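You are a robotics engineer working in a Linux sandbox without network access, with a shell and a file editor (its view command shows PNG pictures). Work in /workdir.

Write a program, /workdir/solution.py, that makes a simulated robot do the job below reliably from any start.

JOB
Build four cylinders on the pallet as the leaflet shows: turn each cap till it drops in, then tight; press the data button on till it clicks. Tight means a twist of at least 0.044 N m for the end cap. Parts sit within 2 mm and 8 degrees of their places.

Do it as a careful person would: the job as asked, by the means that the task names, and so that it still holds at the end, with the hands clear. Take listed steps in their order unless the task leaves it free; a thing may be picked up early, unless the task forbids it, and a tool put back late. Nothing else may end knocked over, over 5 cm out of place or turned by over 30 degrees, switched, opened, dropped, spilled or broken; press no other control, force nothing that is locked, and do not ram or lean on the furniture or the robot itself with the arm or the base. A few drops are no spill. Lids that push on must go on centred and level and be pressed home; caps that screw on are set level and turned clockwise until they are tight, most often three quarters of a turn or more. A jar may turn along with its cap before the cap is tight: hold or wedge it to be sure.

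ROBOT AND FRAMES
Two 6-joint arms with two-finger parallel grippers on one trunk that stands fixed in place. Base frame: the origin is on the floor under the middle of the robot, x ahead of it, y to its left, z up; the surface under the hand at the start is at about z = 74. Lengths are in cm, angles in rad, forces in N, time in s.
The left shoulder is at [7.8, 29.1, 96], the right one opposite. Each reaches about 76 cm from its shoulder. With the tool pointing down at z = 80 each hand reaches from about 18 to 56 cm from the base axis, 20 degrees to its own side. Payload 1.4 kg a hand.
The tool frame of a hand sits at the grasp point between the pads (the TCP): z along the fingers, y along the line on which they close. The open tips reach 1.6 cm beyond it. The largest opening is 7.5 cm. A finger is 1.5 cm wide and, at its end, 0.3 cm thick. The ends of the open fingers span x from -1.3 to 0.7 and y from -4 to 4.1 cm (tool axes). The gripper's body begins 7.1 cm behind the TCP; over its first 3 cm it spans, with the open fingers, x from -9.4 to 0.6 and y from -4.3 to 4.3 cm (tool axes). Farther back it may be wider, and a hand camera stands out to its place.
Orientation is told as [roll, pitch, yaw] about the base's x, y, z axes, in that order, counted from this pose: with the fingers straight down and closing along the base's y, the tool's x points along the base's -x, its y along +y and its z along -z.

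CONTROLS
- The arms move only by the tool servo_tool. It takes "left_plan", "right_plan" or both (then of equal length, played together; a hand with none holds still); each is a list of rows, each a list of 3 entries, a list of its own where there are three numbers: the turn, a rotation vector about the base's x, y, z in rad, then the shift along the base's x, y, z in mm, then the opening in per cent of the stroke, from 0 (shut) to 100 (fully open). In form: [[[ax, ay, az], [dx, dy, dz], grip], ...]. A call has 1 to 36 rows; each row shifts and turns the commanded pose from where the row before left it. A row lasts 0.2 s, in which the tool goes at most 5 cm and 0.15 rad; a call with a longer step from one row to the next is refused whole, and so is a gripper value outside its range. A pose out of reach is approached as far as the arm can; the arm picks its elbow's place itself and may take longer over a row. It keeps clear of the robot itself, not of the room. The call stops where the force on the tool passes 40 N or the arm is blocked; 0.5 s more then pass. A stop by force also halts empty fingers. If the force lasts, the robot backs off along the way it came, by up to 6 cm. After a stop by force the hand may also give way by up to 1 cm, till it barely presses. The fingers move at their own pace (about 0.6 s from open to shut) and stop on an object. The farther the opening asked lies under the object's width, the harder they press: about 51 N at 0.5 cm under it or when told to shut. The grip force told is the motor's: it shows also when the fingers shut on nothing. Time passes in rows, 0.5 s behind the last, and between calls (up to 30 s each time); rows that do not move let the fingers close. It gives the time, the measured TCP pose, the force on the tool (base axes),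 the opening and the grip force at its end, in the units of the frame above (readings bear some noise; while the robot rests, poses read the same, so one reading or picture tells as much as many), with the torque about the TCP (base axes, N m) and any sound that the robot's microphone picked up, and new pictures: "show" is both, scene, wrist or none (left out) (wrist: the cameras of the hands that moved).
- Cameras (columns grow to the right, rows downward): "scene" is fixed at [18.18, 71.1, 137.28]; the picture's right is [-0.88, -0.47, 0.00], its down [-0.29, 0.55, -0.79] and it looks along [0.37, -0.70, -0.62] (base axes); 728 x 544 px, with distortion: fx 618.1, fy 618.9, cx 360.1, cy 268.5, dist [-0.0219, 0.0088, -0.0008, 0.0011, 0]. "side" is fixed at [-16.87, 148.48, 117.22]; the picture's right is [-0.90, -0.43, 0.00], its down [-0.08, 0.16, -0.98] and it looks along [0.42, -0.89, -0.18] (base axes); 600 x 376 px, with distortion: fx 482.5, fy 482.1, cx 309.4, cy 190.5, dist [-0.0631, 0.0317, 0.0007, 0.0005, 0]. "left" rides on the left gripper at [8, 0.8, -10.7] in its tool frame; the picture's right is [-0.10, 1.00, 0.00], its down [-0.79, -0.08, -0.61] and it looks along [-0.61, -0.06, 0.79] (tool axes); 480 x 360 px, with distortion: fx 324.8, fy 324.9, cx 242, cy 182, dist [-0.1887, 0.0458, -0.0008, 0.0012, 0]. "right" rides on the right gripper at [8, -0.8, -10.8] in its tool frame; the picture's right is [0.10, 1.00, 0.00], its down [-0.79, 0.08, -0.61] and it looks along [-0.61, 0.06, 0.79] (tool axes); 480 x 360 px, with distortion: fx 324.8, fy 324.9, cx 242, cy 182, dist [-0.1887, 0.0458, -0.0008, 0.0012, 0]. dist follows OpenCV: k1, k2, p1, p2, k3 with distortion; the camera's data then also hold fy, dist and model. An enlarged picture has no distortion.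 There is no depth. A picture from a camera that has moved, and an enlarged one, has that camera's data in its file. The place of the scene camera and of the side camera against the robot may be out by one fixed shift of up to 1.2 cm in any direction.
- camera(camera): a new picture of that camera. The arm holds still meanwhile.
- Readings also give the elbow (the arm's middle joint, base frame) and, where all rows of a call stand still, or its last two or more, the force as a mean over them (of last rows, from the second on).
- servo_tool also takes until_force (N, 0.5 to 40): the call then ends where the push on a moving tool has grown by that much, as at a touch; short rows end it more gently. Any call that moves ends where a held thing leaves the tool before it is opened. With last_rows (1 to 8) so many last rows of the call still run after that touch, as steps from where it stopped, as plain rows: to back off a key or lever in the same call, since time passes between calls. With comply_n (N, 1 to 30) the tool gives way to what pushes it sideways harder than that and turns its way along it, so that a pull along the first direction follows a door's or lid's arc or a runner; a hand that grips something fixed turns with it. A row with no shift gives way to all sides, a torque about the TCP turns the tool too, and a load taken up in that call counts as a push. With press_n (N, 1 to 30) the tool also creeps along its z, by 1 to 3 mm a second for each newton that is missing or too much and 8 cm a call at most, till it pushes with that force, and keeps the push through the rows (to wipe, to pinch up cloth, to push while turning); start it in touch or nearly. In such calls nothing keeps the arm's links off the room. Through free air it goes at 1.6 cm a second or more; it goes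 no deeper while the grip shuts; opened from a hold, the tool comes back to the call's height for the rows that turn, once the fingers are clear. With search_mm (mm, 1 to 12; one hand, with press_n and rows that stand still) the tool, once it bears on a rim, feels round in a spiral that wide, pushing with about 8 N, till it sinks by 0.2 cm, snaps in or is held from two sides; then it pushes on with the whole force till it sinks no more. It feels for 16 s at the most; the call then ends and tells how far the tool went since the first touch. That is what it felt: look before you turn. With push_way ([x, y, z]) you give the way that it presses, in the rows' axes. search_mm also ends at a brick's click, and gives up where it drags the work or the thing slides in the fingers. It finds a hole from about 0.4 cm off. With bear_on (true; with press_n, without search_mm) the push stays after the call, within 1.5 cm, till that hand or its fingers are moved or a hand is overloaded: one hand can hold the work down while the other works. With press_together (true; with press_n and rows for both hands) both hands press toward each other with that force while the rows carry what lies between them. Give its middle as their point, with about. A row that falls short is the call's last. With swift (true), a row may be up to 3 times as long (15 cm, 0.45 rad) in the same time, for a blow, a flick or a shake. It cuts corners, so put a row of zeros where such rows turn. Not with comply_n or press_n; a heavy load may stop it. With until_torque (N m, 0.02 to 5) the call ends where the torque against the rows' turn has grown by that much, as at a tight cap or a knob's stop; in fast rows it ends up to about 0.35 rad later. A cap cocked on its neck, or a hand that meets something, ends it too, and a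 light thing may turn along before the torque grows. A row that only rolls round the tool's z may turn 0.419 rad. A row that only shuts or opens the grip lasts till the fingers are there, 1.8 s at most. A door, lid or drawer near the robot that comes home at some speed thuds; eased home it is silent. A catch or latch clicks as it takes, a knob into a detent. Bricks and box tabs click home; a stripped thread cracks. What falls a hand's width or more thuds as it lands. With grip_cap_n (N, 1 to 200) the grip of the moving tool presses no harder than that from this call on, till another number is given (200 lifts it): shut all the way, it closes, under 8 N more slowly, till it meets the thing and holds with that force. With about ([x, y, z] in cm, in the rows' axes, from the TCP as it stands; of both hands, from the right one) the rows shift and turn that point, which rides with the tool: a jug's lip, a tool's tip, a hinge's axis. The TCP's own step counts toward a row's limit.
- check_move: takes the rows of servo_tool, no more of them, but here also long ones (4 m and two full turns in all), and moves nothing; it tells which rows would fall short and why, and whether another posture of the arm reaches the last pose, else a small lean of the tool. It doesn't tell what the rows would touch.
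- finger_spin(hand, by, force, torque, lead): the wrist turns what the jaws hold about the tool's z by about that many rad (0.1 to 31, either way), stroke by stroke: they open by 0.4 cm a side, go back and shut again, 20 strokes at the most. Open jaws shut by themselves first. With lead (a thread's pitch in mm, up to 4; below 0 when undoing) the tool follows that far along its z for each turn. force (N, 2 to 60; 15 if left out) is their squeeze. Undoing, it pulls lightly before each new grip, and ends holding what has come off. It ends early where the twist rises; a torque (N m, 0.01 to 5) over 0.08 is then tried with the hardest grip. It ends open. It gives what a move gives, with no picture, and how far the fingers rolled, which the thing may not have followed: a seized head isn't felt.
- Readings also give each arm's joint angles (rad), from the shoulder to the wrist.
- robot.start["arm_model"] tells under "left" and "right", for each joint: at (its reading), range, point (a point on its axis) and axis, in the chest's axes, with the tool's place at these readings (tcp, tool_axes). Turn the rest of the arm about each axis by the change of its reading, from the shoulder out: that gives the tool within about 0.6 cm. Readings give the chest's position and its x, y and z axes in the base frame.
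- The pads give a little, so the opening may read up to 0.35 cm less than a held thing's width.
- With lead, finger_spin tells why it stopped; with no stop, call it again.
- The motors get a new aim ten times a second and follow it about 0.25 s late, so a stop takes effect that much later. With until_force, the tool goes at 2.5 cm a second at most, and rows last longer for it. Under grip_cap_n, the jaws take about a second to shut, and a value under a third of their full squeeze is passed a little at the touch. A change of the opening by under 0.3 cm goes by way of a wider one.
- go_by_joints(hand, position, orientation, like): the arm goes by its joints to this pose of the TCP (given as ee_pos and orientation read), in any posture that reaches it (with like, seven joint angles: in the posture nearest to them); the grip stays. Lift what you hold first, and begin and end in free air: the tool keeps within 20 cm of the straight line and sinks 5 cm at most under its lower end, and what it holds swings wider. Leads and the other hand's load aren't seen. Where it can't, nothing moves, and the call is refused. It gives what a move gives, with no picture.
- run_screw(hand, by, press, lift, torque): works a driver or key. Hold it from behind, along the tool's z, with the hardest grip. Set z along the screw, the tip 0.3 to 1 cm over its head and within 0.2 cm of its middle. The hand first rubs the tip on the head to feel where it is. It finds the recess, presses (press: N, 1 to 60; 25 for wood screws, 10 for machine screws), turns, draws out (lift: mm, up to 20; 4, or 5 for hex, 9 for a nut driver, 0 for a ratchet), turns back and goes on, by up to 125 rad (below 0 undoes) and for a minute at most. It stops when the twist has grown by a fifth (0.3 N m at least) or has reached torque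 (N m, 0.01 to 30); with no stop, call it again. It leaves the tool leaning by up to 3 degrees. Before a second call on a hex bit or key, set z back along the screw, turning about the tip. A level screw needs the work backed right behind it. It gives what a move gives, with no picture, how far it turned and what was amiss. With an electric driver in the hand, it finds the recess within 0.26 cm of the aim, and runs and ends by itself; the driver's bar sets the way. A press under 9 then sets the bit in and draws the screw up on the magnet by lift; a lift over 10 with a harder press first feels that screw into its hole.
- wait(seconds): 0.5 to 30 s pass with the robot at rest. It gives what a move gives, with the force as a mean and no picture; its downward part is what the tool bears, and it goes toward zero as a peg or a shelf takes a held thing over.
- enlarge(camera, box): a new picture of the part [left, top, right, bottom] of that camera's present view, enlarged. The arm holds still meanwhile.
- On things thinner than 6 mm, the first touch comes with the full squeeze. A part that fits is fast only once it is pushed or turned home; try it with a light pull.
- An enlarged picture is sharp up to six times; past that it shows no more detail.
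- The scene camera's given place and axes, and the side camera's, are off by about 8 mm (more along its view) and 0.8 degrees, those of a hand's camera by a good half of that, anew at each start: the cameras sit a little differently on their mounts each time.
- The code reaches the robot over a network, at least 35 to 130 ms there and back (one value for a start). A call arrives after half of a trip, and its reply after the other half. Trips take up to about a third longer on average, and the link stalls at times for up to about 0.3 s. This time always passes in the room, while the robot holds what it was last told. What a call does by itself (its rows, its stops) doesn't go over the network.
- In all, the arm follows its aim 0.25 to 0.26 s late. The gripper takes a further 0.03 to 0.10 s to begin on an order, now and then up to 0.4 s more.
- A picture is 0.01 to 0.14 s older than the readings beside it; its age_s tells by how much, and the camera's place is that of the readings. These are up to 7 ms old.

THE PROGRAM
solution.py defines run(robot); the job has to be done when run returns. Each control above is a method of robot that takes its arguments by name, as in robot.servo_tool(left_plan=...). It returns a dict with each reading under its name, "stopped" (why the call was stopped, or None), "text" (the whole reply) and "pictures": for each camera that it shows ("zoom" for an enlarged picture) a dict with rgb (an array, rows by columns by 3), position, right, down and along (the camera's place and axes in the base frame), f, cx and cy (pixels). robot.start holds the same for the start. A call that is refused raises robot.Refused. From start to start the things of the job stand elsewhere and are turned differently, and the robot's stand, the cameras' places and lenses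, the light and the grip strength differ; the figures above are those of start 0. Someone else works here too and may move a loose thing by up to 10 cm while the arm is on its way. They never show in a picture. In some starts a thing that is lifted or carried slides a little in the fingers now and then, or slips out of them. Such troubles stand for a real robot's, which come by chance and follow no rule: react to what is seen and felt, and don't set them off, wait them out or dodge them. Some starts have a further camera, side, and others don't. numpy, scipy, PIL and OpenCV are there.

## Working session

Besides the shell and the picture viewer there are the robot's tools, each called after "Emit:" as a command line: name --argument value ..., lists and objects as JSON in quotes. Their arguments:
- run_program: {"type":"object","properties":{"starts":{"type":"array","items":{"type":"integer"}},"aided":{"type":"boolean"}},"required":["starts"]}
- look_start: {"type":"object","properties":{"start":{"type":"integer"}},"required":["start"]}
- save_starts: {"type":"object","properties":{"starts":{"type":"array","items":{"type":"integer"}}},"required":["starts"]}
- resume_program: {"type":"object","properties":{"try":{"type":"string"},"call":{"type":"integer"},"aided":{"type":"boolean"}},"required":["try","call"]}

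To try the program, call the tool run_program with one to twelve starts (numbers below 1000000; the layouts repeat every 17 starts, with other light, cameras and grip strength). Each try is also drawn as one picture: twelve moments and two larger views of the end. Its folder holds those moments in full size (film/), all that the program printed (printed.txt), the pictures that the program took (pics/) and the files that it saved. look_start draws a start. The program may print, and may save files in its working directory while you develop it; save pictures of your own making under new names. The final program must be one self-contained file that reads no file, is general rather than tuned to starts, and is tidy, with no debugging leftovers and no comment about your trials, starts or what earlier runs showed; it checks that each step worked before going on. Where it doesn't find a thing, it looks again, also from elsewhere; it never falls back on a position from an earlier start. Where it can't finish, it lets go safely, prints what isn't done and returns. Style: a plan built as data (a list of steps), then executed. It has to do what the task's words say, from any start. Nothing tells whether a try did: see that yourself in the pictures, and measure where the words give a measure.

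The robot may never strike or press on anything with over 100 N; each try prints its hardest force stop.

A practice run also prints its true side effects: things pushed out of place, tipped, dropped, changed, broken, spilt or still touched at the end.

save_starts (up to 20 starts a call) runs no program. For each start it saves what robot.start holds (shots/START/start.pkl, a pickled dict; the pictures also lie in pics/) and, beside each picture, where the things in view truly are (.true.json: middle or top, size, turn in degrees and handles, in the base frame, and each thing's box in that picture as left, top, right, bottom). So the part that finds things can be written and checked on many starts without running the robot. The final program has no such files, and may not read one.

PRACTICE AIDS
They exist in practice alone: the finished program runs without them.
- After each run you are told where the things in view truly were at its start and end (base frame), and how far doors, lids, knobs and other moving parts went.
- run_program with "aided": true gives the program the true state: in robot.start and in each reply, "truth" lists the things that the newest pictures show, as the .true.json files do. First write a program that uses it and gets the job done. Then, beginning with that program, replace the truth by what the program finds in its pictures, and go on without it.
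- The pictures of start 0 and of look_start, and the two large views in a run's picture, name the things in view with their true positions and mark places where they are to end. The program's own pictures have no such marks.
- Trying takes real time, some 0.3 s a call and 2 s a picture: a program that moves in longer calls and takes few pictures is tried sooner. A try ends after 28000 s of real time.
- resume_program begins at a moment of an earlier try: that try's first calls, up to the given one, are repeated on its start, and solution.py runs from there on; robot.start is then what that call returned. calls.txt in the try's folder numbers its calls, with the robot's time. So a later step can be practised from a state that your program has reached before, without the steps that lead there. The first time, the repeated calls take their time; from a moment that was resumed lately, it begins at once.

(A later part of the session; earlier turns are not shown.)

```bash
cd /workdir && cat src/d_route.py && cat dev.py mk.sh build.py an15.py
```

```text
# -------------------------------------------------------------------------------------- routes

LEANS = np.arange(-0.6, 0.81, 0.1)
SWINGS = np.arange(-1.75, 1.76, 0.25)      # the hand's yaw beyond the line from its shoulder
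SWEEP = np.array([0.78, 0.26, -0.26, -0.78])   # the yaws at which a cap is tried on its barrel
GAPE = 1.6                                 # how much wider than a part the fingers open for it


@dataclass(eq=False)
class Loose:
    """A part that stands on the table."""
    kind: Kind
    place: np.ndarray


@dataclass
class Carry:
    """One hand takes a part at one yaw and puts it down at another; its lean stays the same."""
    cost: float
    hand: Hand
    lean: float
    take: float
    put: float
    to: np.ndarray


class Room:
    """What a hand has to keep clear of: the robot, the pallet, the parts and the next work places."""

    def __init__(self, middle, pallet, filled, loose, tried):
        self.middle, self.pallet, self.tried, self.known = middle, pallet, tried, {}
        posts = [[*part.place[:2], part.kind.radius, TABLE + part.kind.height] for part in loose]
        posts += [[*(pallet @ np.r_[centre, 0.0])[:2], parts[0].radius, PLATE + parts[-1].seat + parts[-1].height]
                  for centre, parts in zip(POCKETS + ((0.0, 0.0),), filled) if parts]
        self.posts = np.reshape(posts, (-1, 4))

    def clearance(self, hand, pose, opening, at):
        """The least gap about the hand, leaving out what stands at the point that it works on."""
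        balls = hand_points(opening, hand.sign)
        points, radii = pose @ balls[:, :3], balls[:, 3]
        posts = self.posts[np.linalg.norm(self.posts[:, :2] - at[:2], axis=1) > 1.5, None]
        aside = np.linalg.norm(points[:, :2] - posts[..., :2], axis=-1) - posts[..., 2]
        gaps = [box_distance(points, *BEAM) - 1.0,
                np.linalg.norm((points - hand.base)[:, :2], axis=1) - 8.0,
                np.where(balls[:, 2] < -5.0, points[:, 2] - TABLE - 1.0, np.inf),
                *box_distance(np.stack([aside, points[:, 2] - posts[..., 3]], -1), -np.inf, 0.0)]
        if at[2] < TABLE + 1.0:
            half = np.r_[np.add(PLATE_HALF, 0.1), 0.0]
            gaps.append(box_distance(self.pallet.inv() @ points, -half - 5.0 * UP, half))
        return float((np.min(gaps, axis=0) - radii).min())

    def trespass(self, hand, pose, opening):
        """How much of the hand is low beyond the tapes, where other people's things stand."""
        balls = hand_points(opening, hand.sign)
        points = pose @ balls[:, :3]
        depth = np.minimum(np.abs(points[:, 1] - self.middle) - STATION - 0.5, TABLE + 7.5 - points[:, 2])
        return float((depth + balls[:, 3]).clip(0.0, 2.0).mean())

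    def strain(self, hand, kind, place, swing, lean):
        """How awkward it is to hold the part at the place in this way; infinite where it can't be."""
        yaw = bearing(place - hand.base) + swing
        pose = grasp_pose(kind, place, yaw, lean)
        on_table = place[2] < TABLE + 1.0
        above = backed_off(pose, HOVER) if on_table else pose.shifted(UP * 3.0)
        if not (hand.reaches(pose, 0.8) and hand.reaches(above, 0.3)):
            return np.inf
        gap = min(self.clearance(hand, pose, kind.width + GAPE, place),
                  self.clearance(hand, above, kind.width + GAPE, place) - 0.7)
        if on_table and place[0] > self.pallet.p[0] + 4.0:     # the leaflet may lean right behind it
            body = pose @ np.array([[-9.4, -4.3, -7.1], [-9.4, 4.3, -7.1]]) - place
            gap = min(gap, max(0.3, (3.5 + 0.3 * body[:, 2] - body[:, 0]).min()))
        sight_line = np.linspace(place, above @ hand.mount.p, 12)
        gap = min(gap, box_distance(sight_line, *BEAM).min() - 0.5 * kind.radius - 0.3)
        if gap < 0.1:
            return np.inf
        failures = sum(other is hand and norm(at - place) < 3.0 and abs(wrap(turn - yaw)) < 0.3
                       for other, at, turn in self.tried)
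        return (0.35 * swing ** 2 + 2.0 * max(0.0, 1.4 - gap) ** 2 + 0.3 * failures
                + 4.0 * self.trespass(hand, pose, kind.width + GAPE))

    def best_yaws(self, hand, kind, place):
        """For each lean, the least strain and the yaw that has it."""
        key = hand.name, kind.name, tuple(place)
            if kind is CAP and place[2] > TABLE + 1.0:
                best = [(max(self.strain(hand, kind, place, swing, lean) for swing in SWEEP), SWEEP[0])
                        for lean in LEANS]
            else:
                best = [min((self.strain(hand, kind, place, swing, lean), swing) for swing in SWINGS)
                        for lean in LEANS]
            self.known[key] = [(strain, bearing(place - hand.base) + swing) for strain, swing in best]

    def carries(self, hands, kind, start, end):
        """The ways to take a part from one place to another, the best first."""
        ways = []
        for hand in hands:
            takes, puts = self.best_yaws(hand, kind, start), self.best_yaws(hand, kind, end)
            for lean, (first, take), (second, put) in zip(LEANS, takes, puts):
                steep = 12.0 if end[2] > TABLE + 1.0 else 4.0
                cost = first + second + abs(lean - 0.2) + steep * max(0.0, lean - 0.35) ** 2
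                ways.append(Carry(cost + 0.01 * norm(end - hand.base), hand, lean, take, put, end))
        return sorted((way for way in ways if way.cost < np.inf), key=lambda way: way.cost)

    def free_spots(self, places, near, most=3):
        """Open spots between the given places on the table, not far from a point."""
        spots = []
        for a, b in itertools.combinations_with_replacement(places, 2):
            spot = (a + b) / 2
            room = min([norm(spot[:2] - post[:2]) - post[2] for post in self.posts]
                       + [box_distance((self.pallet.inv() @ spot)[:2], -np.array(PLATE_HALF), PLATE_HALF)])
            if room > 4.0 and 24.0 < spot[0] < self.pallet.p[0] + 4.0 and abs(spot[1] - self.middle) < 23.0:
                spots.append((norm(spot - near) - 3.0 * min(room, 7.0), len(spots), spot))
        chosen = []
        for *_, spot in sorted(spots):
            if len(chosen) < most and all(norm(spot - other) > 7.0 for other in chosen):
                chosen.append(spot)
        return chosen


# ======================================================================= DEVELOPMENT ONLY
import pickle, base64, time, sys
class Watchdog(BaseException): pass
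class Dev:
    most = 300; longest = 1500; began = time.monotonic()
    calls = CALL0; t = 0.0; log = open("log.txt", "w"); snaps = {}; fits = []; robot = None; truth = None
def f2(v, n=2): return str(np.round(np.asarray(v, float), n).tolist()).replace(" ", "")
def say(*a, loud=False):
    line = f"[{Dev.calls} {Dev.t:.0f}s] " + " ".join(f2(x) if isinstance(x, (np.ndarray, float, np.floating)) else str(x) for x in a)
    Dev.log.write(line + "\n"); Dev.log.flush()
    if loud: print(line)
class Logged:
    def __init__(s, robot): s.r = robot; s.start = robot.start; s.Refused = robot.Refused; Dev.truth = robot.start.get("truth")
    def __getattr__(s, name):
        def call(**kw):
            if Dev.calls - CALL0 > Dev.most or time.monotonic() - Dev.began > Dev.longest: raise Watchdog("WATCHDOG")
            r = getattr(s.r, name)(**kw); Dev.calls += 1; Dev.t = r.get("t", Dev.t); Dev.truth = r.get("truth", Dev.truth)
            for h in ("left", "right"):
                if h + "_plan" in kw or kw.get("hand") == h:
                    p = kw.get(h + "_plan", [[[0] * 3] * 3]); extra = [l for l in r["text"].split("\n") if not l.startswith(("t:", "left_", "right_", "chest", "left j", "right j", "truth"))]
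                    say("   ", h[0], len(p), "d", np.sum([x[1] for x in p], 0) / 10, "w", np.sum([x[0] for x in p], 0), "->", f2(r[h + "_ee_pos"]), "F", f2(r.get(h + "_mean force", r[h + "_force"]), 1), "T", f2(r[h + "_wrist_torque"]),
                        "g", r[h + "_grip_width"], r[h + "_grasp_force"], {k: v for k, v in kw.items() if "plan" not in k} or "", " | ".join(extra)[:400])
            if name == "enlarge": r["pictures"]["zoom"]["call"] = Dev.calls
            return r
        return call
_shot_init = Shot.__init__
def _si(s, picture, camera): _shot_init(s, picture, camera); s.call = picture.get("call", 0)
Shot.__init__ = _si
def overlay(shot, name, *items, k=2):
    im = cv2.resize(shot.rgb, None, fx=k, fy=k).astype(np.uint8)[:, :, ::-1].copy()
    for outline, pose, solids, image in items:
        pts, px, n, c = visible_part(shot, outline, pose, solids)
        if len(px):
            d = nearest_edges(shot.rgb if image is None else image, px, n, c, 2.5)
            for a, e in zip(px, d): cv2.circle(im, tuple(int(q) for q in (a * k + (k - 1) / 2).round()), k, (255, 255, 0) if abs(e) < 1.1 else (255, 0, 255), -1)
    cv2.imwrite(f"o{shot.call:03d}_{name}.jpg", im)
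_fit_part, _fit_pallet = fit_part, fit_pallet
def fit_part(shot, kind, guess, spread, radius, solids=()):
    m = _fit_part(shot, kind, guess, spread, radius, solids)
    say("  fit", shot.call, kind.name, m.pose.p, "moved", m.pose.p - guess.p, "tilt", f2(np.degrees(m.pose.axis[:2]), 1), "q", m.quality, m.samples)
    Dev.fits.append(dict(call=shot.call, kind=kind.name, cam=(shot.camera.p, shot.camera.R), pose=(m.pose.p, m.pose.R), guess=(guess.p, guess.R), spread=spread, radius=radius, solids=list(solids), q=m.quality))
    if OVERLAYS: overlay(shot, kind.name.replace(" ", "_"), (kind.outline(m.pose.inv() @ shot.camera.p), m.pose, kind.solids(m.pose) + list(solids), None))
    return m
def fit_pallet(shots, filled, guess, spread, reach, solids=()):
    m = _fit_pallet(shots, filled, guess, spread, reach, solids); shot = shots[0]
    say("  fit", shot.call, "pallet", m.pose.p, "moved", m.pose.p - guess.p, "yaw", np.degrees(bearing(m.pose.R[:, 0])), "tilt", f2(np.degrees(m.pose.axis[:2]), 1), "q", m.quality, m.samples)
    Dev.fits.append(dict(call=shot.call, kind="pallet", cam=(shot.camera.p, shot.camera.R), pose=(m.pose.p, m.pose.R), guess=(guess.p, guess.R), spread=spread, radius=reach, solids=list(solids), q=m.quality, filled=[[k.name for k in f] for f in filled]))
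    if OVERLAYS: overlay(shot, "pallet", (pallet_outline(filled, m.pose.inv() @ shot.camera.p), m.pose, pallet_solids(m.pose, filled) + list(solids), None))
    return m
def _pack(o):
    if isinstance(o, Kind): return ("K", o.name)
    if isinstance(o, Hand): return int(o.name == "right")
    if isinstance(o, Pose): return ("P", o.p, o.R)
    if isinstance(o, list): return [_pack(x) for x in o]
    if isinstance(o, tuple): return ("T", [_pack(x) for x in o])
    if isinstance(o, dict): return {k: _pack(v) for k, v in o.items() if k not in ("robot", "reply", "hands", "scene") and not callable(v)}
    if o.__class__.__name__ == "Loose": return ("L", _pack(dict(o.__dict__)))
    return o
def _unpack(o):
    if isinstance(o, tuple):
        if o[0] == "K": return next(k for k in KINDS if k.name == o[1])
        if o[0] == "P": return Pose(o[1], o[2])
        if o[0] == "L": return Loose(**_unpack(o[1]))
        return tuple(_unpack(x) for x in o[1])
    if isinstance(o, list): return [_unpack(x) for x in o]
    if isinstance(o, dict): return {k: _unpack(v) for k, v in o.items()}
    return o
def snap(job, label=""):
    Dev.snaps[Dev.calls] = (label, _pack(dict(job.__dict__)), [_pack(dict(h.__dict__)) for h in job.hands], _pack(dict(job.scene.__dict__))); say("SNAP", label)
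    pickle.dump(Dev.snaps, open("snaps.pkl", "wb")); pickle.dump(Dev.fits, open("fits.pkl", "wb"))
def restore(cls, robot):
    label, j, hs, sc = pickle.loads(base64.b64decode(STATE))
    job = cls.__new__(cls); job.__dict__.update(_unpack(j)); job.hands = []
    for d in hs:
        h = Hand.__new__(Hand); h.__dict__.update(_unpack(d)); h.robot = robot; job.hands.append(h)
    job.scene = Eye.__new__(Eye); job.scene.__dict__.update(_unpack(sc)); job.scene.robot = robot
    job.busy = None if job.busy is None else job.hands[job.busy]
    r = robot.r.wait(seconds=0.5); Dev.calls += 1
    for h in job.hands: h.note(r)
    return job, label
def things():
    T = Dev.truth or []; return T['things'] if isinstance(T, dict) else T
def tr(near):
    return ' '.join(f"{t['name'].split()[-1]} {t['centre'][0]},{t['centre'][1]} z{t['centre'][2]} y{t['yaw']:.0f} t{t['tilt']}" for t in things() if norm(np.array(t['centre'][:2]) - near[:2]) < 2.9 and t['centre'][2] > 77 and ('cap' in t['name'] or 'barrel' in t['name']))
def extra(h): return ' | '.join(l for l in h.reply['text'].split('\n') if not l.startswith(("t:", "left_", "right_", "chest", "left j", "right j", "truth")))[:250]
_level = Hand.level
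def _lv(h, seen, z):
    r = _level(h, seen, z); q = h.reply[h.name + "_joint angles"]
    say("  level", h.name[0], "q", f2(q, 3), "skew", f2(np.degrees(rotvec(h.skew)), 2), "sag", h.sag, "P" if z == PLATE else "T"); return r
Hand.level = _lv
# mk.sh LAST MOST LONGEST [RUN CALL]
( echo "LAST=$1; MOST=$2; LONGEST=$3"; cat y1.py ) > x.py; shift 3; python3 build.py x.py "$@" noov
"""build.py final | build.py exp.py [RUN CALL] [noov]"""
import sys,glob,pickle,base64
src=''.join(open(f).read() for f in sorted(glob.glob('/workdir/src/[a-z]_*.py')))
open('/workdir/solution.py','w').write('def run(robot): print("BUILD FAILED")\n'); a=sys.argv[1:]
ov='noov' not in a; a=[x for x in a if x!='noov']
if a[0]!='final':
    state,call='',0
    if len(a)>1:
        S=pickle.load(open(sorted(glob.glob(f'/workdir/runs/{a[1]}*/snaps.pkl'),key=len)[0],'rb')); call=int(a[2]); state=base64.b64encode(pickle.dumps(S[call])).decode(); print('resume',S[call][0])
    src+=f'\nSTATE="{state}"\nCALL0={call}\nOVERLAYS={ov}\n'+open('/workdir/dev.py').read()+open(a[0]).read()
compile(src,'s','exec'); open('/workdir/solution.py','w').write(src)
import re,sys
exec(open('offline.py').read())
S=pickle.load(open('shots/0/start.pkl','rb'))
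np.set_printoptions(precision=2,suppress=True,linewidth=200)
for d in sorted(glob.glob('runs/040*')):
  for side in ('left','right'):
    model=S['arm_model'][side]; D=[]
    for l in open(d+'/log.txt'):
        m=re.search(r'level (\w) q \[(.*?)\] skew \[(.*?)\] sag (\S+) (\w)',l)
        if m and m[1]==side[0]:
            q=np.array(eval('['+m[2]+']')); sk=rot(np.radians(eval('['+m[3]+']'))); T,J=linkage(model,q[JOINTS])
            D.append((q,T,J,sk,float(m[4]),m[5]))
    if len(D)<10: continue
    errs=[];keep=[D[0]]
    for a,b in zip(D,D[1:]):
        if np.abs(a[0]-b[0]).max()<0.25: continue
        keep.append(b)
        up=lambda R,Rt: (Rt@R.T@UP)[:2]
        true=b[1].R@b[3]
        Sw=a[1].R@a[3]@a[1].R.T
        B=rot(a[2][3:,0]*(b[0][0]-a[0][0]))
        Z=rot(a[1].R.T@a[2][3:,5]*(b[0][6]-a[0][6]))
        preds=[b[1].R@a[3], B@Sw@B.T@b[1].R, b[1].R@Z.T@a[3]@Z]
        errs.append([np.degrees(norm(up(true,p))) for p in preds]+[abs(a[4]-b[4])])
    errs=np.array(errs)
    A=[];y=[]
    for q,T,J,sk,sag,_ in keep:
        w=rotvec(T.R@sk@T.R.T)
        for i in (0,1): A.append(np.r_[J[3+i],T.R[i,:2],0]*20); y.append(w[i]*20)
        A.append(np.r_[J[2],0,0,1]); y.append(sag)
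    A=np.array(A);y=np.array(y); x=np.linalg.solve(A.T@A+np.eye(9)*0.3,A.T@y); r=(y-A@x).reshape(-1,3)
    print(d[9:],side[0],len(errs),'rms',np.sqrt((errs**2).mean(0)),'max',errs.max(0),'| fit',np.degrees(x[1:8]),round(x[8],1),'res deg',np.degrees(r[:,:2].std(0)/20),'z',r[:,2].std().round(2))
```

```bash
cd /workdir && sed -n 1,40p src/c_hand.py && cat src/e_job.py | sed -n 1,330p
```

```text
# --------------------------------------------------------------------------------------- hands

@functools.lru_cache(maxsize=64)
def hand_points(opening, sign):
    """Balls [x, y, z, radius] in the tool frame that stand for the fingers, body and camera."""
    def line(a, b, count):
        return np.linspace(a, b, count)
    balls = [[[8.7, 0.9 * sign, -11.6, 2.0], [4.0, 0.0, -14.0, 2.0], [-4.4, 0.0, -14.0, 3.8]]]
    for s in (1, -1):
        y = s * (opening / 2 + 0.15)
        balls += [line([0.45, y, 1.45, 0.15], [0.3, y + s * 0.3, -1.1, 0.35], 5),
                  line([0.3, y + s * 0.3, -1.1, 0.35], [-0.2, y + s * 1.9, -6.4, 0.9], 6),
                  line([-0.55, y, 1.45, 0.15], [-4.7, y + s * 0.2, -3.0, 0.4], 8),
                  line([-4.7, y + s * 0.2, -3.0, 0.4], [-8.9, y + s * 0.4, -5.4, 1.2], 5),
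                  line([0.0, s * 3.7, -7.7, 0.7], [-8.8, s * 3.7, -7.7, 0.7], 6)]
    return np.vstack(balls + [line([-8.8, -3.0, -7.7, 0.7], [-8.8, 3.0, -7.7, 0.7], 4)])


def linkage(model, angles):
    """The tool's pose at these joint angles, by the robot's arm model, and its Jacobian."""
    chain, axes, points = Pose(), [], []
    for joint, angle in zip(JOINTS, angles):
        axis, point = unit(np.array(model["axis"][joint])), np.array(model["point"][joint])
        axes.append(chain.R @ axis)
        points.append(chain @ point)
        chain = chain @ Pose().turned(rot(axis * (angle - model["at"][joint])), point)
    tool = chain @ Pose(model["tcp"], rot(rotvec(np.transpose(model["tool_axes"]))))
    return tool, np.vstack([np.cross(axes, tool.p - points).T, np.transpose(axes)])


def grasp_pose(kind, place, yaw, lean):
    """The tool's pose with a part that stands at the place between the fingertips."""
    axes = tool_axes(yaw, lean)
    pinch = [0.3 * np.clip(lean / 0.35, -1, 1), 0.0, TIP_Z]
    return Pose(place + UP * (kind.height - kind.bite) - axes @ pinch, axes)


def backed_off(pose, distance):


# ----------------------------------------------------------------------------------------- job

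# Poses of the left hand as Hand.polar gives them; those of the right hand are their mirror images.
PARK = (19.0, 0.55, 100.0, -0.25, 0.19)
LOOKOUTS = ((24.0, -0.45, 100.0, 0.0, 0.3), (24.0, -0.7, 101.0, 0.0, -0.05),
            (20.0, 0.0, 101.0, 0.0, 0.0), (38.0, -0.3, 99.0, 0.0, 0.3), (38.0, -0.8, 97.0, 0.0, 0.15))
TWIST = 1.6 * 0.044                        # N m: well over what counts as tight
SUNK = 0.2                                 # a cap that stands no higher over its seat has dropped in
ATTEMPTS = 4


class Job:
    """What is known of the table, and the moves that the steps of the plan are made of."""

    def __init__(self, robot):
        self.hands = [Hand(robot, side) for side in ("left", "right")]
        self.scene = Eye(robot, "scene")
        self.pallet, self.middle = None, None          # the pallet's pose; the y of the work place
        self.filled = [[] for _ in range(PIN + 1)]     # the kinds that sit at each place
        self.loose = []
        self.stands = []                               # wherever a part has stood on the table
        self.mirages = []                              # sightings that a closer look did not bear out
        self.tried = []                                # (hand, point, yaw) of the present step's attempts
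        self.busy = None                               # the hand that is not parked

    # ---- finding things

    def missing(self):
        """The kinds of which more are needed than are known."""
        known = [part.kind for part in self.loose] + sum(self.filled, [hand.kind for hand in self.hands])
        return [kind for kind in KINDS if known.count(kind) < kind.count]

    def viewpoints(self):
        """Yields cameras, each after it has got a new view of the table."""
        for lookout in LOOKOUTS:
            for hand in sorted(self.hands, key=lambda hand: hand is not self.busy):
                self.take_over(hand)
                hand.travel(hand.mirrored(*lookout), None if hand.kind else STROKE)
                yield hand
            if lookout is LOOKOUTS[0]:
                self.take_over(None)
                yield self.scene

    def survey(self, enough):
        """Looks for the pallet and the missing parts from one viewpoint after another."""
        found = False
        for eye in self.viewpoints():
            pallet = self.find_pallet(eye)
            if pallet and not found:
                self.pallet, found = pallet, True
            if found:                      # all cameras' sightings are lined up by the pallet
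                self.scan(eye, self.pallet.p - (pallet or self.pallet).p)
                if enough():
                    return
        if not found:
            raise Trouble("the pallet was not found")

    def find_pallet(self, eye):
        """The pallet's pose as this camera sees it, or None."""
        area, facing = ((around(self.pallet.p, 16.0), self.pallet.R[:, 0]) if self.pallet
                        else (WORK_AREA, heading(0.0)))
        match = eye.find_pallet(eye.look(), self.filled, area, facing)
        return eye.level(match.pose, PLATE) if match.good() else None

    def scan(self, eye, shift):
        """Goes over the camera's view piece by piece and notes the missing parts that it shows."""
        tried = []
        area = [(max(WORK_AREA[0][0], self.pallet.p[0] - 32.0), self.pallet.p[0] + 27.0),
                (self.pallet.p[1] - 48.0, self.pallet.p[1] + 48.0)]
        for middle in itertools.product((0.5, 0.2, 0.8), repeat=2):
            if not self.missing():
                break
            shot = eye.enlarge(eye.size * middle, 0.4 * eye.size[0])
            for kind in self.missing():
                for place in candidates(shot, kind, area):
                    if any(other is kind and norm(place - seen) < 1.5 for other, seen in tried):
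                        continue
                    tried.append((kind, place))
                    match = None if self.is_known(kind, place + shift) else eye.examine(shot, kind, place, 1.0)
                    if match and not self.is_known(kind, eye.grounded(match.pose.p) + shift):
                        self.note(kind, eye.grounded(match.pose.p) + shift)

    def is_known(self, kind, place):
        """Whether a sighting is on the pallet, at a known part, or has twice proved false."""
        on_pallet = (np.abs((self.pallet.inv() @ place)[:2]) < PLATE_HALF).all()
        known = any(norm((part.place - place)[:2]) < (3.2 if part.kind is kind else 2.0) for part in self.loose)
        return on_pallet or known or sum(other is kind and norm((seen - place)[:2]) < 3.2
                                         for other, seen in self.mirages) > 1

    def note(self, kind, place):
        self.loose.append(Loose(kind, place))
        self.stands.append(place)
        return self.loose[-1]

    def spot(self, place, height):
        """The point at this height over the plate in the middle of a pocket, or on the pin."""
        return self.pallet @ np.r_[(POCKETS + ((0.0, 0.0),))[place], height]

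    def track_pallet(self, hand, *balls):
        """Fits the pallet anew in the view of a hand that is over it; returns a picture of the balls."""
        spread = [0.5, 0.5, 0.3, 0.01, 0.01, 0.02]
        for radius in (3.0, 6.0):
            shots = [hand.look()] + ([hand.look(*balls)] if balls else [])
            match = fit_pallet(shots[:1], self.filled, self.pallet, spread, 0.35, hand.solids())
            if not match.good(0.7):
                match = max(match, pallet_near(shots[0], self.filled, self.pallet, radius, hand.solids()),
                            key=lambda m: m.quality)
            if match.good(0.6):
                break
            hand.rest(3)
        else:
            raise Trouble("the pallet is not where it was")
        if balls:
            match = fit_pallet(shots, self.filled, match.pose, spread, 0.15, hand.solids())
        self.pallet = hand.level(match.pose, PLATE)
        shots[-1].camera = hand.camera
        return shots[-1]

    def surround(self, place, kind):
        """What hides the lower edges of a part that sinks into its place."""
        rim = 1.45 if self.filled[place][:1] not in ([], [kind]) else -0.12
        return [drum(Pose(self.spot(place, 0.0)), 3.0, -3.0, 1.7 if kind is CAP else rim)]

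    def sight(self, hand, place):
        """Looks at a place and at the held part; returns the place's middle at the plate's height."""
        kind = hand.kind
        shot = self.track_pallet(hand, (self.spot(place, 0.8), 2.8), kind.ball(hand.part.p, 0.5))
        hand.check_hold(shot, self.surround(place, kind))
        middle = self.spot(place, 0.0)
        if self.filled[place]:
            base = Pose(self.spot(place, -POCKET_DEPTH))
            match = fit_part(shot, self.filled[place][0], base, [0.1, 0.1, 0.1, 0.005, 0.005, 1.0], 0.15,
                             hand.solids() + [drum(self.pallet, 20.0, -3.0, 0.0)])
            if match.good(0.6):
                middle = match.pose.p + UP * POCKET_DEPTH
        return middle

    # ---- carrying

    def take_over(self, hand):
        """Makes this hand the one that works; the other is parked."""
        if self.busy not in (None, hand):
            self.busy.travel(self.busy.mirrored(*PARK))
        self.busy = hand

    def come_over(self, hand, kind, place, height, yaw, lean, opening=None):
        """Takes the hand to where it holds a part of this kind at a height over the place."""
        self.take_over(hand)
        for _ in range(3):
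            above = self.spot(place, height)
            if not hand.reaches(grasp_pose(kind, self.spot(place, kind.seat), yaw, lean), 0.2):
                break
            hand.travel(grasp_pose(kind, above, yaw, lean), opening)
            self.track_pallet(hand)
            if norm(self.spot(place, height) - above) < 1.5:
                return
        raise Trouble("the pallet has moved away")

    def room(self):
        return Room(self.middle, self.pallet, self.filled, self.loose, self.tried)

    def choose(self, kind, place):
        """The part for this place and its carries, leaving the other places parts that suit them."""
        if not any(part.kind is kind for part in self.loose):
            self.survey(lambda: any(part.kind is kind for part in self.loose))
        parts = [part for part in self.loose if part.kind is kind]
        if not parts:
            raise Trouble(f"no {kind.name} was found")
        room = self.room()
        places = [place] + [step.place for step in PLAN if step.kind is kind and step.place != place
                            and kind not in self.filled[step.place]]
        ends = [self.spot(other, kind.seat) for other in places[:len(parts)]]
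        costs = [[min([way.cost for way in room.carries(self.hands, kind, part.place, end)] + [4.0])
                  for part in parts] for end in ends]
        part = parts[linear_sum_assignment(costs)[1][0]]
        routes = [[way] for way in room.carries(self.hands, kind, part.place, ends[0])[:1]]
        if not routes or routes[0][0].cost > 2.0:
            for spot in room.free_spots(self.stands, (part.place + ends[0]) / 2):
                routes += [[first, second] for first in room.carries(self.hands, kind, part.place, spot)[:1]
                           for second in room.carries(self.hands, kind, spot, ends[0])[:1]]
        if not routes:
            raise Trouble(f"no way was found to carry the {kind.name}")
        return part, min(routes, key=lambda route: route[-1].cost + 0.3 * route[0].cost + 0.8 * len(route))

    def fetch(self, kind, place):
        """Brings a part of this kind to well above the place; returns the hand that holds it."""
        for _ in range(ATTEMPTS + 2):
            part, route = self.choose(kind, place)
            for way in route:
                if not self.pick(way, part):
                    break
                if way is route[-1]:
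                    self.tried.append((way.hand, way.to, way.put))
                    self.come_over(way.hand, kind, place, max(kind.mouth + 2.0, 3.6), way.put, way.lean)
                    return way.hand
                part = self.set_down(way.hand, way.to, way.put, way.lean)
        raise Trouble(f"the {kind.name} could not be taken")

    def pick(self, way, part):
        """Takes the part; False if it stands elsewhere now, so that its carry has to be planned anew."""
        hand, kind = way.hand, part.kind
        self.take_over(hand)
        self.tried.append((hand, part.place, way.take))
        hand.travel(backed_off(grasp_pose(kind, part.place, way.take, way.lean), HOVER), kind.width + GAPE)
        self.loose.remove(part)
        for _ in range(2):
            seen = hand.find_part(kind, part.place, [other.place for other in self.loose if other.kind is kind])
            if seen and (norm(seen.p - part.place) > 3.0
                         or not hand.reaches(grasp_pose(kind, seen.p, way.take, way.lean), 0.4)):
                self.note(kind, seen.p)
                return False
            if seen and hand.grasp(kind, seen, way.take, way.lean):
                return True
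        self.mirages.append((kind, part.place))
        raise Trouble(f"the {kind.name} is not where it was seen")

    def set_down(self, hand, spot, yaw, lean):
        """Stands the held part on the table and notes it there."""
        kind = hand.kind
        hand.travel(backed_off(grasp_pose(kind, spot, yaw, lean), HOVER))
        hand.check_hold()
        for height in (1.2, -0.3):
            hand.move(hand.placing(spot + UP * height), pace=1.0)
        place = np.r_[hand.part.p[:2], TABLE]
        hand.release()
        hand.move(backed_off(hand.pose, HOVER), pace=1.5)
        seen = hand.find_part(kind, place)
        if seen is None:
            raise Trouble(f"the {kind.name} was lost in setting it down")
        return self.note(kind, seen.p)

    def put_aside(self, hand):
        """Stands the held part on an open spot that the hand can reach as it holds it."""
        room, lean = self.room(), yaw_and_lean(hand.placing(hand.part.p).R)[1]
        ways = [(room.strain(hand, hand.kind, spot, swing, lean), swing, tuple(spot))
                for spot in room.free_spots(self.stands, hand.pose.p, 8) for swing in SWINGS]
        strain, swing, spot = min(ways, default=(np.inf, 0.0, None))
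        if strain == np.inf:
            raise Trouble(f"no room was found to put the {hand.kind.name} down")
        self.set_down(hand, np.array(spot), bearing(spot - hand.base) + swing, lean)

    # ---- fitting

    def offset(self, hand, place):
        """How far the held part is from just meeting the rim of its place, by a new look."""
        middle = self.sight(hand, place)
        return hand.part.p - middle - UP * hand.kind.mouth

    def hover(self, hand, place, off, bias, slack, sunk=0.0):
        """Brings the held part from this offset to just over the middle of its place; returns its offset."""
        clear, swing = 0.4, 1.2
        for slack in slack + 0.015 * np.arange(9):
            goal = hand.part.p + (UP * clear - off - bias) * (0.7 if norm((off + bias)[:2]) < 0.15 else 1.0)
            hand.dip(hand.placing(goal), swing + sunk, swing)
            off, sunk = self.offset(hand, place), 0.0
            say("hover", hand.kind.name, off, np.degrees(hand.part.axis[:2]), bias)
            if norm((off + bias)[:2]) < slack and hand.part.tilt < 0.04:
                break
        return off

    def try_in(self, hand, place, tries):
        """Centres the held part just over its place and lowers it, so many times at the most.

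        Returns whether it has gone in; if not, it is left clear of the rim.
        """
        kind = hand.kind
        depth = kind.mouth - kind.let_go
        off, bias, sunk = self.offset(hand, place), np.zeros(3), 0.0
        for _ in range(tries):
            off = self.hover(hand, place, off, bias, 0.07, sunk)
            sunk = max(off[2] + bias[2] + depth, 0.0)
            hand.move(hand.pose.shifted(-UP * sunk), pace=0.4)
            height = self.offset(hand, place)
            say("peck", kind.name, height, np.degrees(hand.part.axis[:2]), tr(hand.part.p))
            height = height[2]
            if height + bias[2] < -0.4 * depth:
                return True
            if kind is not SPRING:         # resting on the rim, it shows how far off its distance is judged
                ray = hand.part.p - hand.camera.p
                bias = 0.3 * bias - 0.7 * height * ray / ray[2]
        hand.move(hand.pose.shifted(UP * (sunk + 0.9)), pace=0.8)
        return False

    def let_go(self, hand, place):
        """Opens the fingers from the part that has gone in, and draws them away."""
        self.filled[place].append(hand.kind)
        hand.release()
        hand.move(hand.pose.shifted(UP * 3.0), pace=0.8)

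    def attend(self, place):
        """Has a hand over a place that is filled; returns it, with the yaw and the lean that suit it."""
        kind = self.filled[place][-1]
        home = self.spot(place, kind.seat)
        ways = self.room().carries(self.hands, kind, home, home)
        if not ways:
            raise Trouble(f"the {kind.name} is out of reach")
        way = min(ways, key=lambda way: way.cost - (way.hand is self.busy))
        self.come_over(way.hand, kind, place, kind.seat + kind.bite + 3.0, way.put, way.lean, kind.span)
        return way.hand, way.put, way.lean

    def inspect(self, hand, place):
        """The pose of the last part of a place, and how high it stands over its seat."""
        kind = self.filled[place][-1]
        shot = self.track_pallet(hand, (self.spot(place, 1.1), 2.9))
        home = Pose(self.spot(place, kind.seat))
        solids = hand.solids() + self.surround(place, kind)
        guesses = [home.shifted(UP * height) for height in np.arange(0.0, kind.mouth - kind.seat + 0.35, 0.7)]
        if kind is CAP:                    # off the middle, it lies with one side high
            guesses += [Pose(self.spot(place, kind.mouth - 0.05) + 0.15 * side, rot(0.095 * np.cross(side, UP)))
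                        for side in circle(1.0, 0.0, 6)]
        match = max((fit_part(shot, kind, guess, [0.1, 0.1, 0.4, 0.04, 0.04, 1.0], 0.5, solids)
                     for guess in guesses), key=lambda m: m.weight)
        say("inspect", kind.name, match.pose.p - home.p, np.degrees(match.pose.axis[:2]), match.quality, match.samples, tr(home.p))
        if not match.good(0.5):
            raise Trouble(f"the {kind.name} is not seen on its place")
        return match.pose, match.pose.p[2] - home.p[2] + kind.radius * max(0.0, match.pose.tilt - 0.03)

    def bear_on(self, hand, place, yaw, lean, load):
        """Presses both fingertips on the last part of a place; returns their pose and its top."""
        kind, axes = self.filled[place][-1], tool_axes(yaw, lean)
        tips = axes @ [np.interp(lean, [-0.05, 0.05], [TIP_FAR, TIP_NEAR]), 0.0, TIP_Z + 0.05]
        top = self.inspect(hand, place)[0] @ (UP * kind.height)
        hand.dip(Pose(top + UP * 0.8 - tips, axes), 1.2, 1.2)
        top = self.inspect(hand, place)[0] @ (UP * kind.height)
        touch = Pose(top - tips, axes)
        hand.press((touch.shifted(UP * 0.5), 0.0), (touch, 0.0), (touch, load))
        say("pressed", load, hand.pose.p - touch.p, hand.reply[hand.name + "_force"], extra(hand))
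        return touch, top
```

```bash
cd /workdir && sed -n 330,560p src/e_job.py && cat y1.py ed.py
```

```text
        return touch, top

    def push(self, place, load):
        """Presses on the last part of a place; returns how high it then stands over its seat."""
        hand, yaw, lean = self.attend(place)
        self.bear_on(hand, place, yaw, lean, load)
        hand.rise(2.5)
        return self.inspect(hand, place)[1]

    def twist(self, hand, place, lean, load):
        """Presses both fingertips on the cap and turns them clockwise; True if the cap held them up."""
        touch, top = self.bear_on(hand, place, self.facing(hand, place) + 0.6, lean, load)
        for angle in np.linspace(0.3, 1.2, 4):
            goal = touch.turned(rot(-UP * angle), top)
            stopped = hand.press((goal, load), pace=0.9, until_torque=TWIST)
            say("turned", np.degrees(self.facing(hand, place) + 0.6 - yaw_and_lean(hand.pose.R)[0]), hand.pose.p - goal.p, hand.reply[hand.name + "_force"], hand.reply[hand.name + "_wrist_torque"], tr(top), stopped)
            if stopped or norm((hand.pose.p - goal.p)[:2]) > 0.5:      # the tips must stay on the cap
                break
        hand.rise(2.5)
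        return "torque" in (stopped or "")

    def facing(self, hand, place):
        return bearing(self.spot(place, 0.0) - hand.base)

    def pinch(self, hand, place, swing, lean):
        """Closes the fingers lightly on a barrel and its cap: being equally wide, they line up."""
        barrel, yaw = self.filled[place][0], self.facing(hand, place) + swing
        hand.opening = barrel.width + 2.2
        hand.move(grasp_pose(barrel, self.spot(place, 2.0), yaw, lean), pace=1.8)
        self.track_pallet(hand)
        if not hand.settle(grasp_pose(barrel, self.spot(place, barrel.seat + 0.3), yaw, lean)):
            raise Trouble("the fingers did not get round the barrel")
        hand.opening = 0.0
        hand.rest(4, grip_cap_n=8.0)
        say("pinched", hand.width, tr(self.spot(place, 0.0)))
        hand.open(barrel.width + 2.2)
        hand.move(hand.pose.shifted(UP * 2.6), pace=1.2)
        say("unpinched", tr(self.spot(place, 0.0)))

    def lay_cap(self, hand, place):
        """Lays the held cap on the middle of its barrel and opens the fingers."""
        off = self.hover(hand, place, self.offset(hand, place), np.zeros(3), 0.1)
        hand.move(hand.pose.shifted(-UP * off[2]), pace=0.4)
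        self.filled[place].append(CAP)
        hand.release()
        say("laid", tr(self.spot(place, 0.0)))

    def lift_cap(self, hand, place, cap, yaw, lean):
        """Takes the cap that lies on a barrel by its rim, and lifts it off; False if that fails."""
        axes = tool_axes(yaw, lean)
        rim = cap @ (UP * CAP.height) - UP * CAP.radius * abs(cap.axis @ axes[:, 1])
        rim[2] = max(rim[2] - 0.22, self.spot(place, BARREL_TOP + 0.3)[2])
        goal = Pose(rim - axes @ [0.3 * np.clip(lean / 0.35, -1, 1), 0.0, TIP_Z + 0.25 * np.tan(abs(lean))], axes)
        hand.opening = CAP.width + GAPE
        if norm(rotvec(axes @ hand.pose.R.T)) > 0.15:
            hand.move(hand.pose.shifted(UP * max(0.0, goal.p[2] + 1.6 - hand.pose.p[2])),
                      goal.shifted(UP * 1.6), pace=1.8)
            self.track_pallet(hand)
        for _ in range(3):
            if hand.settle(goal):
                hand.opening = CAP.width - 0.6
                hand.rest(4, grip_cap_n=CAP.squeeze)
                say("regrip", hand.width, hand.pose.p - goal.p, rim[2] - PLATE, tr(self.spot(place, 0.0)))
                if hand.width < CAP.width - 0.3:
                    goal = goal.shifted(-0.06 * UP)
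                elif hand.pose.p[2] - goal.p[2] + rim[2] > self.spot(place, BARREL_TOP + 0.15)[2]:
                    hand.kind, hand.grip = self.filled[place].pop(), hand.pose.inv() @ cap
                    hand.move(hand.pose.shifted(UP * 1.0), pace=0.5)
                    say("lifted", hand.width, tr(self.spot(place, 0.0)))
                    return True
                hand.open(CAP.width + GAPE)                            # it missed, or has the barrel too
        return False

    # ---- the steps

    def prepare(self, step):
        for hand in self.hands:
            hand.travel(hand.mirrored(*PARK))
            if not (hand.find_fingers() or hand.find_fingers()):
                print(f"the {hand.name} hand's fingers were not made out; its camera is taken as given")
        self.pallet = self.find_pallet(self.scene)
        aside = station_middle(self.scene.look(), self.pallet) - self.pallet.p[1] if self.pallet else 0.0
        self.survey(lambda: not self.missing())
        self.middle = self.pallet.p[1] + aside

    def set_in(self, step):
        kind, place = step.kind, step.place
        if kind in self.filled[place]:
            hand = self.attend(place)[0]
        else:
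            hand = self.fetch(kind, place)
            if not (self.try_in(hand, place, 4) or self.try_in(hand, place, 4)):
                raise Trouble(f"the {kind.name} would not go in")
            self.let_go(hand, place)
        play = 0.15 + 0.25 * (kind.mouth - kind.seat)
        if self.inspect(hand, place)[1] > play and self.push(place, 5.0) > play:
            raise Trouble(f"the {kind.name} does not sit home")

    def press_home(self, step):
        for load in (10.0, 18.0, 26.0):
            if self.push(step.place, load) < 0.1 and any(hand.clicked for hand in self.hands):
                return
        raise Trouble("the data button did not click")

    def turn_in(self, step):
        """Tries the cap on its barrel, a twelfth of a turn farther each time, till it drops in."""
        place = step.place
        if CAP in self.filled[place]:
            hand, _, lean = self.attend(place)
        else:
            hand = self.fetch(CAP, place)
            lean = yaw_and_lean(hand.pose.R)[1]
            self.lay_cap(hand, place)
        for _ in range(9):
            cap, height = self.inspect(hand, place)
            swing = wrap(yaw_and_lean(hand.pose.R)[0] - self.facing(hand, place))
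            if height > SUNK and cap.tilt > 0.045:
                hand.move(hand.pose.shifted(UP * 1.5), pace=1.2)
                for swing in sorted(SWEEP[[0, -1]], key=lambda end: abs(end - swing)):
                    self.pinch(hand, place, swing, lean)
                cap, height = self.inspect(hand, place)
            if height <= SUNK:
                hand.move(hand.pose.shifted(UP * 2.0), pace=1.2)
                return
            turn = min(range(len(SWEEP)), key=lambda turn: 0.02 * abs(SWEEP[turn] - swing) + (cap.tilt > 0.045)
                       * abs(cap.axis @ heading(self.facing(hand, place) + SWEEP[turn] + PI / 2)))
            if self.lift_cap(hand, place, cap, self.facing(hand, place) + SWEEP[turn], lean):
                onward = rot(UP * (SWEEP[(turn + 1) % len(SWEEP)] - SWEEP[turn]))
                hand.move(hand.pose.shifted(UP * 0.6), hand.pose.shifted(UP * 0.6).turned(onward, hand.part.p), pace=1.5)
                self.lay_cap(hand, place)
        raise Trouble("the end cap would not drop in")

    def tighten(self, step):
        """Turns the cap till it has twice in a row held the fingers up with more twist than is asked."""
        hand, _, lean = self.attend(step.place)
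        held = []
        for load in (14.0, 14.0, 14.0, 14.0, 17.0, 17.0, 20.0, 20.0):
            held.append(self.twist(hand, step.place, lean, load))
            if held[-2:] == [True, True]:
                break
        if self.inspect(hand, step.place)[1] > SUNK or held[-2:] != [True, True]:
            raise Trouble("the end cap did not get tight")

    # ---- going through the plan

    def get_clear(self, hand):
        """Opens the fingers from anything but a part that they rightly hold, and lifts the hand."""
        if not hand.holds():
            hand.kind, hand.opening = None, max(hand.opening, hand.width + 1.0)
        hand.rest(3)
        hand.rise(np.clip(CRUISE - hand.pose.p[2], 0.0, 5.0))

    def empty(self, hand):
        if hand.kind:
            self.take_over(hand)
            self.put_aside(hand)

    def recover(self):
        """After trouble: gets the working hand clear and empty, and looks the table over again."""
        if self.busy:
            self.get_clear(self.busy)
        self.survey(lambda: not self.missing())
        for hand in self.hands:
            self.empty(hand)

    def carry_out(self, step):
        """Does a step, recovering from trouble a few times; returns the last trouble, or None."""
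        trouble, self.tried = None, []
        for _ in range(ATTEMPTS):
            try:
                if trouble:
                    self.recover()
                return step.action(self, step)
            except Trouble as raised:
                trouble = raised
                print(f"{step}: {trouble}")
                say("TROUBLE", trouble)
        return trouble

    def finish(self):
        """Puts down whatever is still held and parks the hands."""
        for hand in sorted(self.hands, key=lambda hand: hand is not self.busy):
            for tidy in (self.get_clear, self.empty, lambda hand: hand.travel(hand.mirrored(*PARK))):
                try:
                    tidy(hand)
                except Trouble as trouble:
                    print(f"in clearing up: {trouble}")


@dataclass(frozen=True)
class Step:
    action: object
    kind: Kind = None
    place: int = None

    def __str__(self):
        if self.kind is None:
            return "find the pallet and the parts"
        return f"{self.kind.name} on the pin" if self.place == PIN else f"{self.kind.name} at pocket {self.place + 1}"


BARRELS = (WIDE_BARREL, WIDE_BARREL, NARROW_BARREL, NARROW_BARREL)
PISTONS = (LARGE_PISTON, LARGE_PISTON, SMALL_PISTON, SMALL_PISTON)
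FAR_FIRST = (0, 2, 3, 1)
PLAN = ([Step(Job.prepare), Step(Job.set_in, BUTTON, PIN), Step(Job.press_home, BUTTON, PIN)]
        + [Step(Job.set_in, BARRELS[pocket], pocket) for pocket in FAR_FIRST]
        + [Step(Job.set_in, PISTONS[pocket], pocket) for pocket in FAR_FIRST]
        + [Step(Job.set_in, SPRING, pocket) for pocket in FAR_FIRST]
        + [Step(action, CAP, pocket) for pocket in FAR_FIRST for action in (Job.turn_in, Job.tighten)])


def run(robot):
    job, steps = Job(robot), list(PLAN)
    while steps and job.carry_out(steps[0]) is None:
        steps.pop(0)
    job.finish()
    if steps:
        print("Not done: " + "; ".join(str(step) for step in steps))
import os
def run(robot):
    robot=Logged(robot); Dev.most=MOST; Dev.longest=LONGEST
    job,first=restore(Job,robot) if STATE else (Job(robot),0)
    try:
        for n in range(first,LAST):
            snap(job,n); say('STEP',n,PLAN[n])
            t=job.carry_out(PLAN[n])
            if t: say('GAVE UP',n,PLAN[n],t,loud=True); break
            if n==0: say('pallet',job.pallet.p,job.middle,[k.name for k in job.missing()],' '.join(f"{p.kind.name[:3]}{f2(p.place[:2],0)}" for p in job.loose))
        else: snap(job,LAST)
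        job.finish()
    finally: say('real',time.monotonic()-Dev.began,'cpu',time.process_time(),loud=True); pickle.dump(Dev.fits, open("fits.pkl", "wb"))
def sub(f,a,b):
    s=open(f).read(); assert s.count(a)==1,(f,a,s.count(a)); open(f,'w').write(s.replace(a,b))
def between(f,a,b,new):
    s=open(f).read(); i=s.index(a); j=s.index(b,i); open(f,'w').write(s[:i]+new+s[j:])
A,B,C,D,J=['/workdir/src/'+x for x in ('a_base.py','b_vision.py','c_hand.py','d_route.py','e_job.py')]
```

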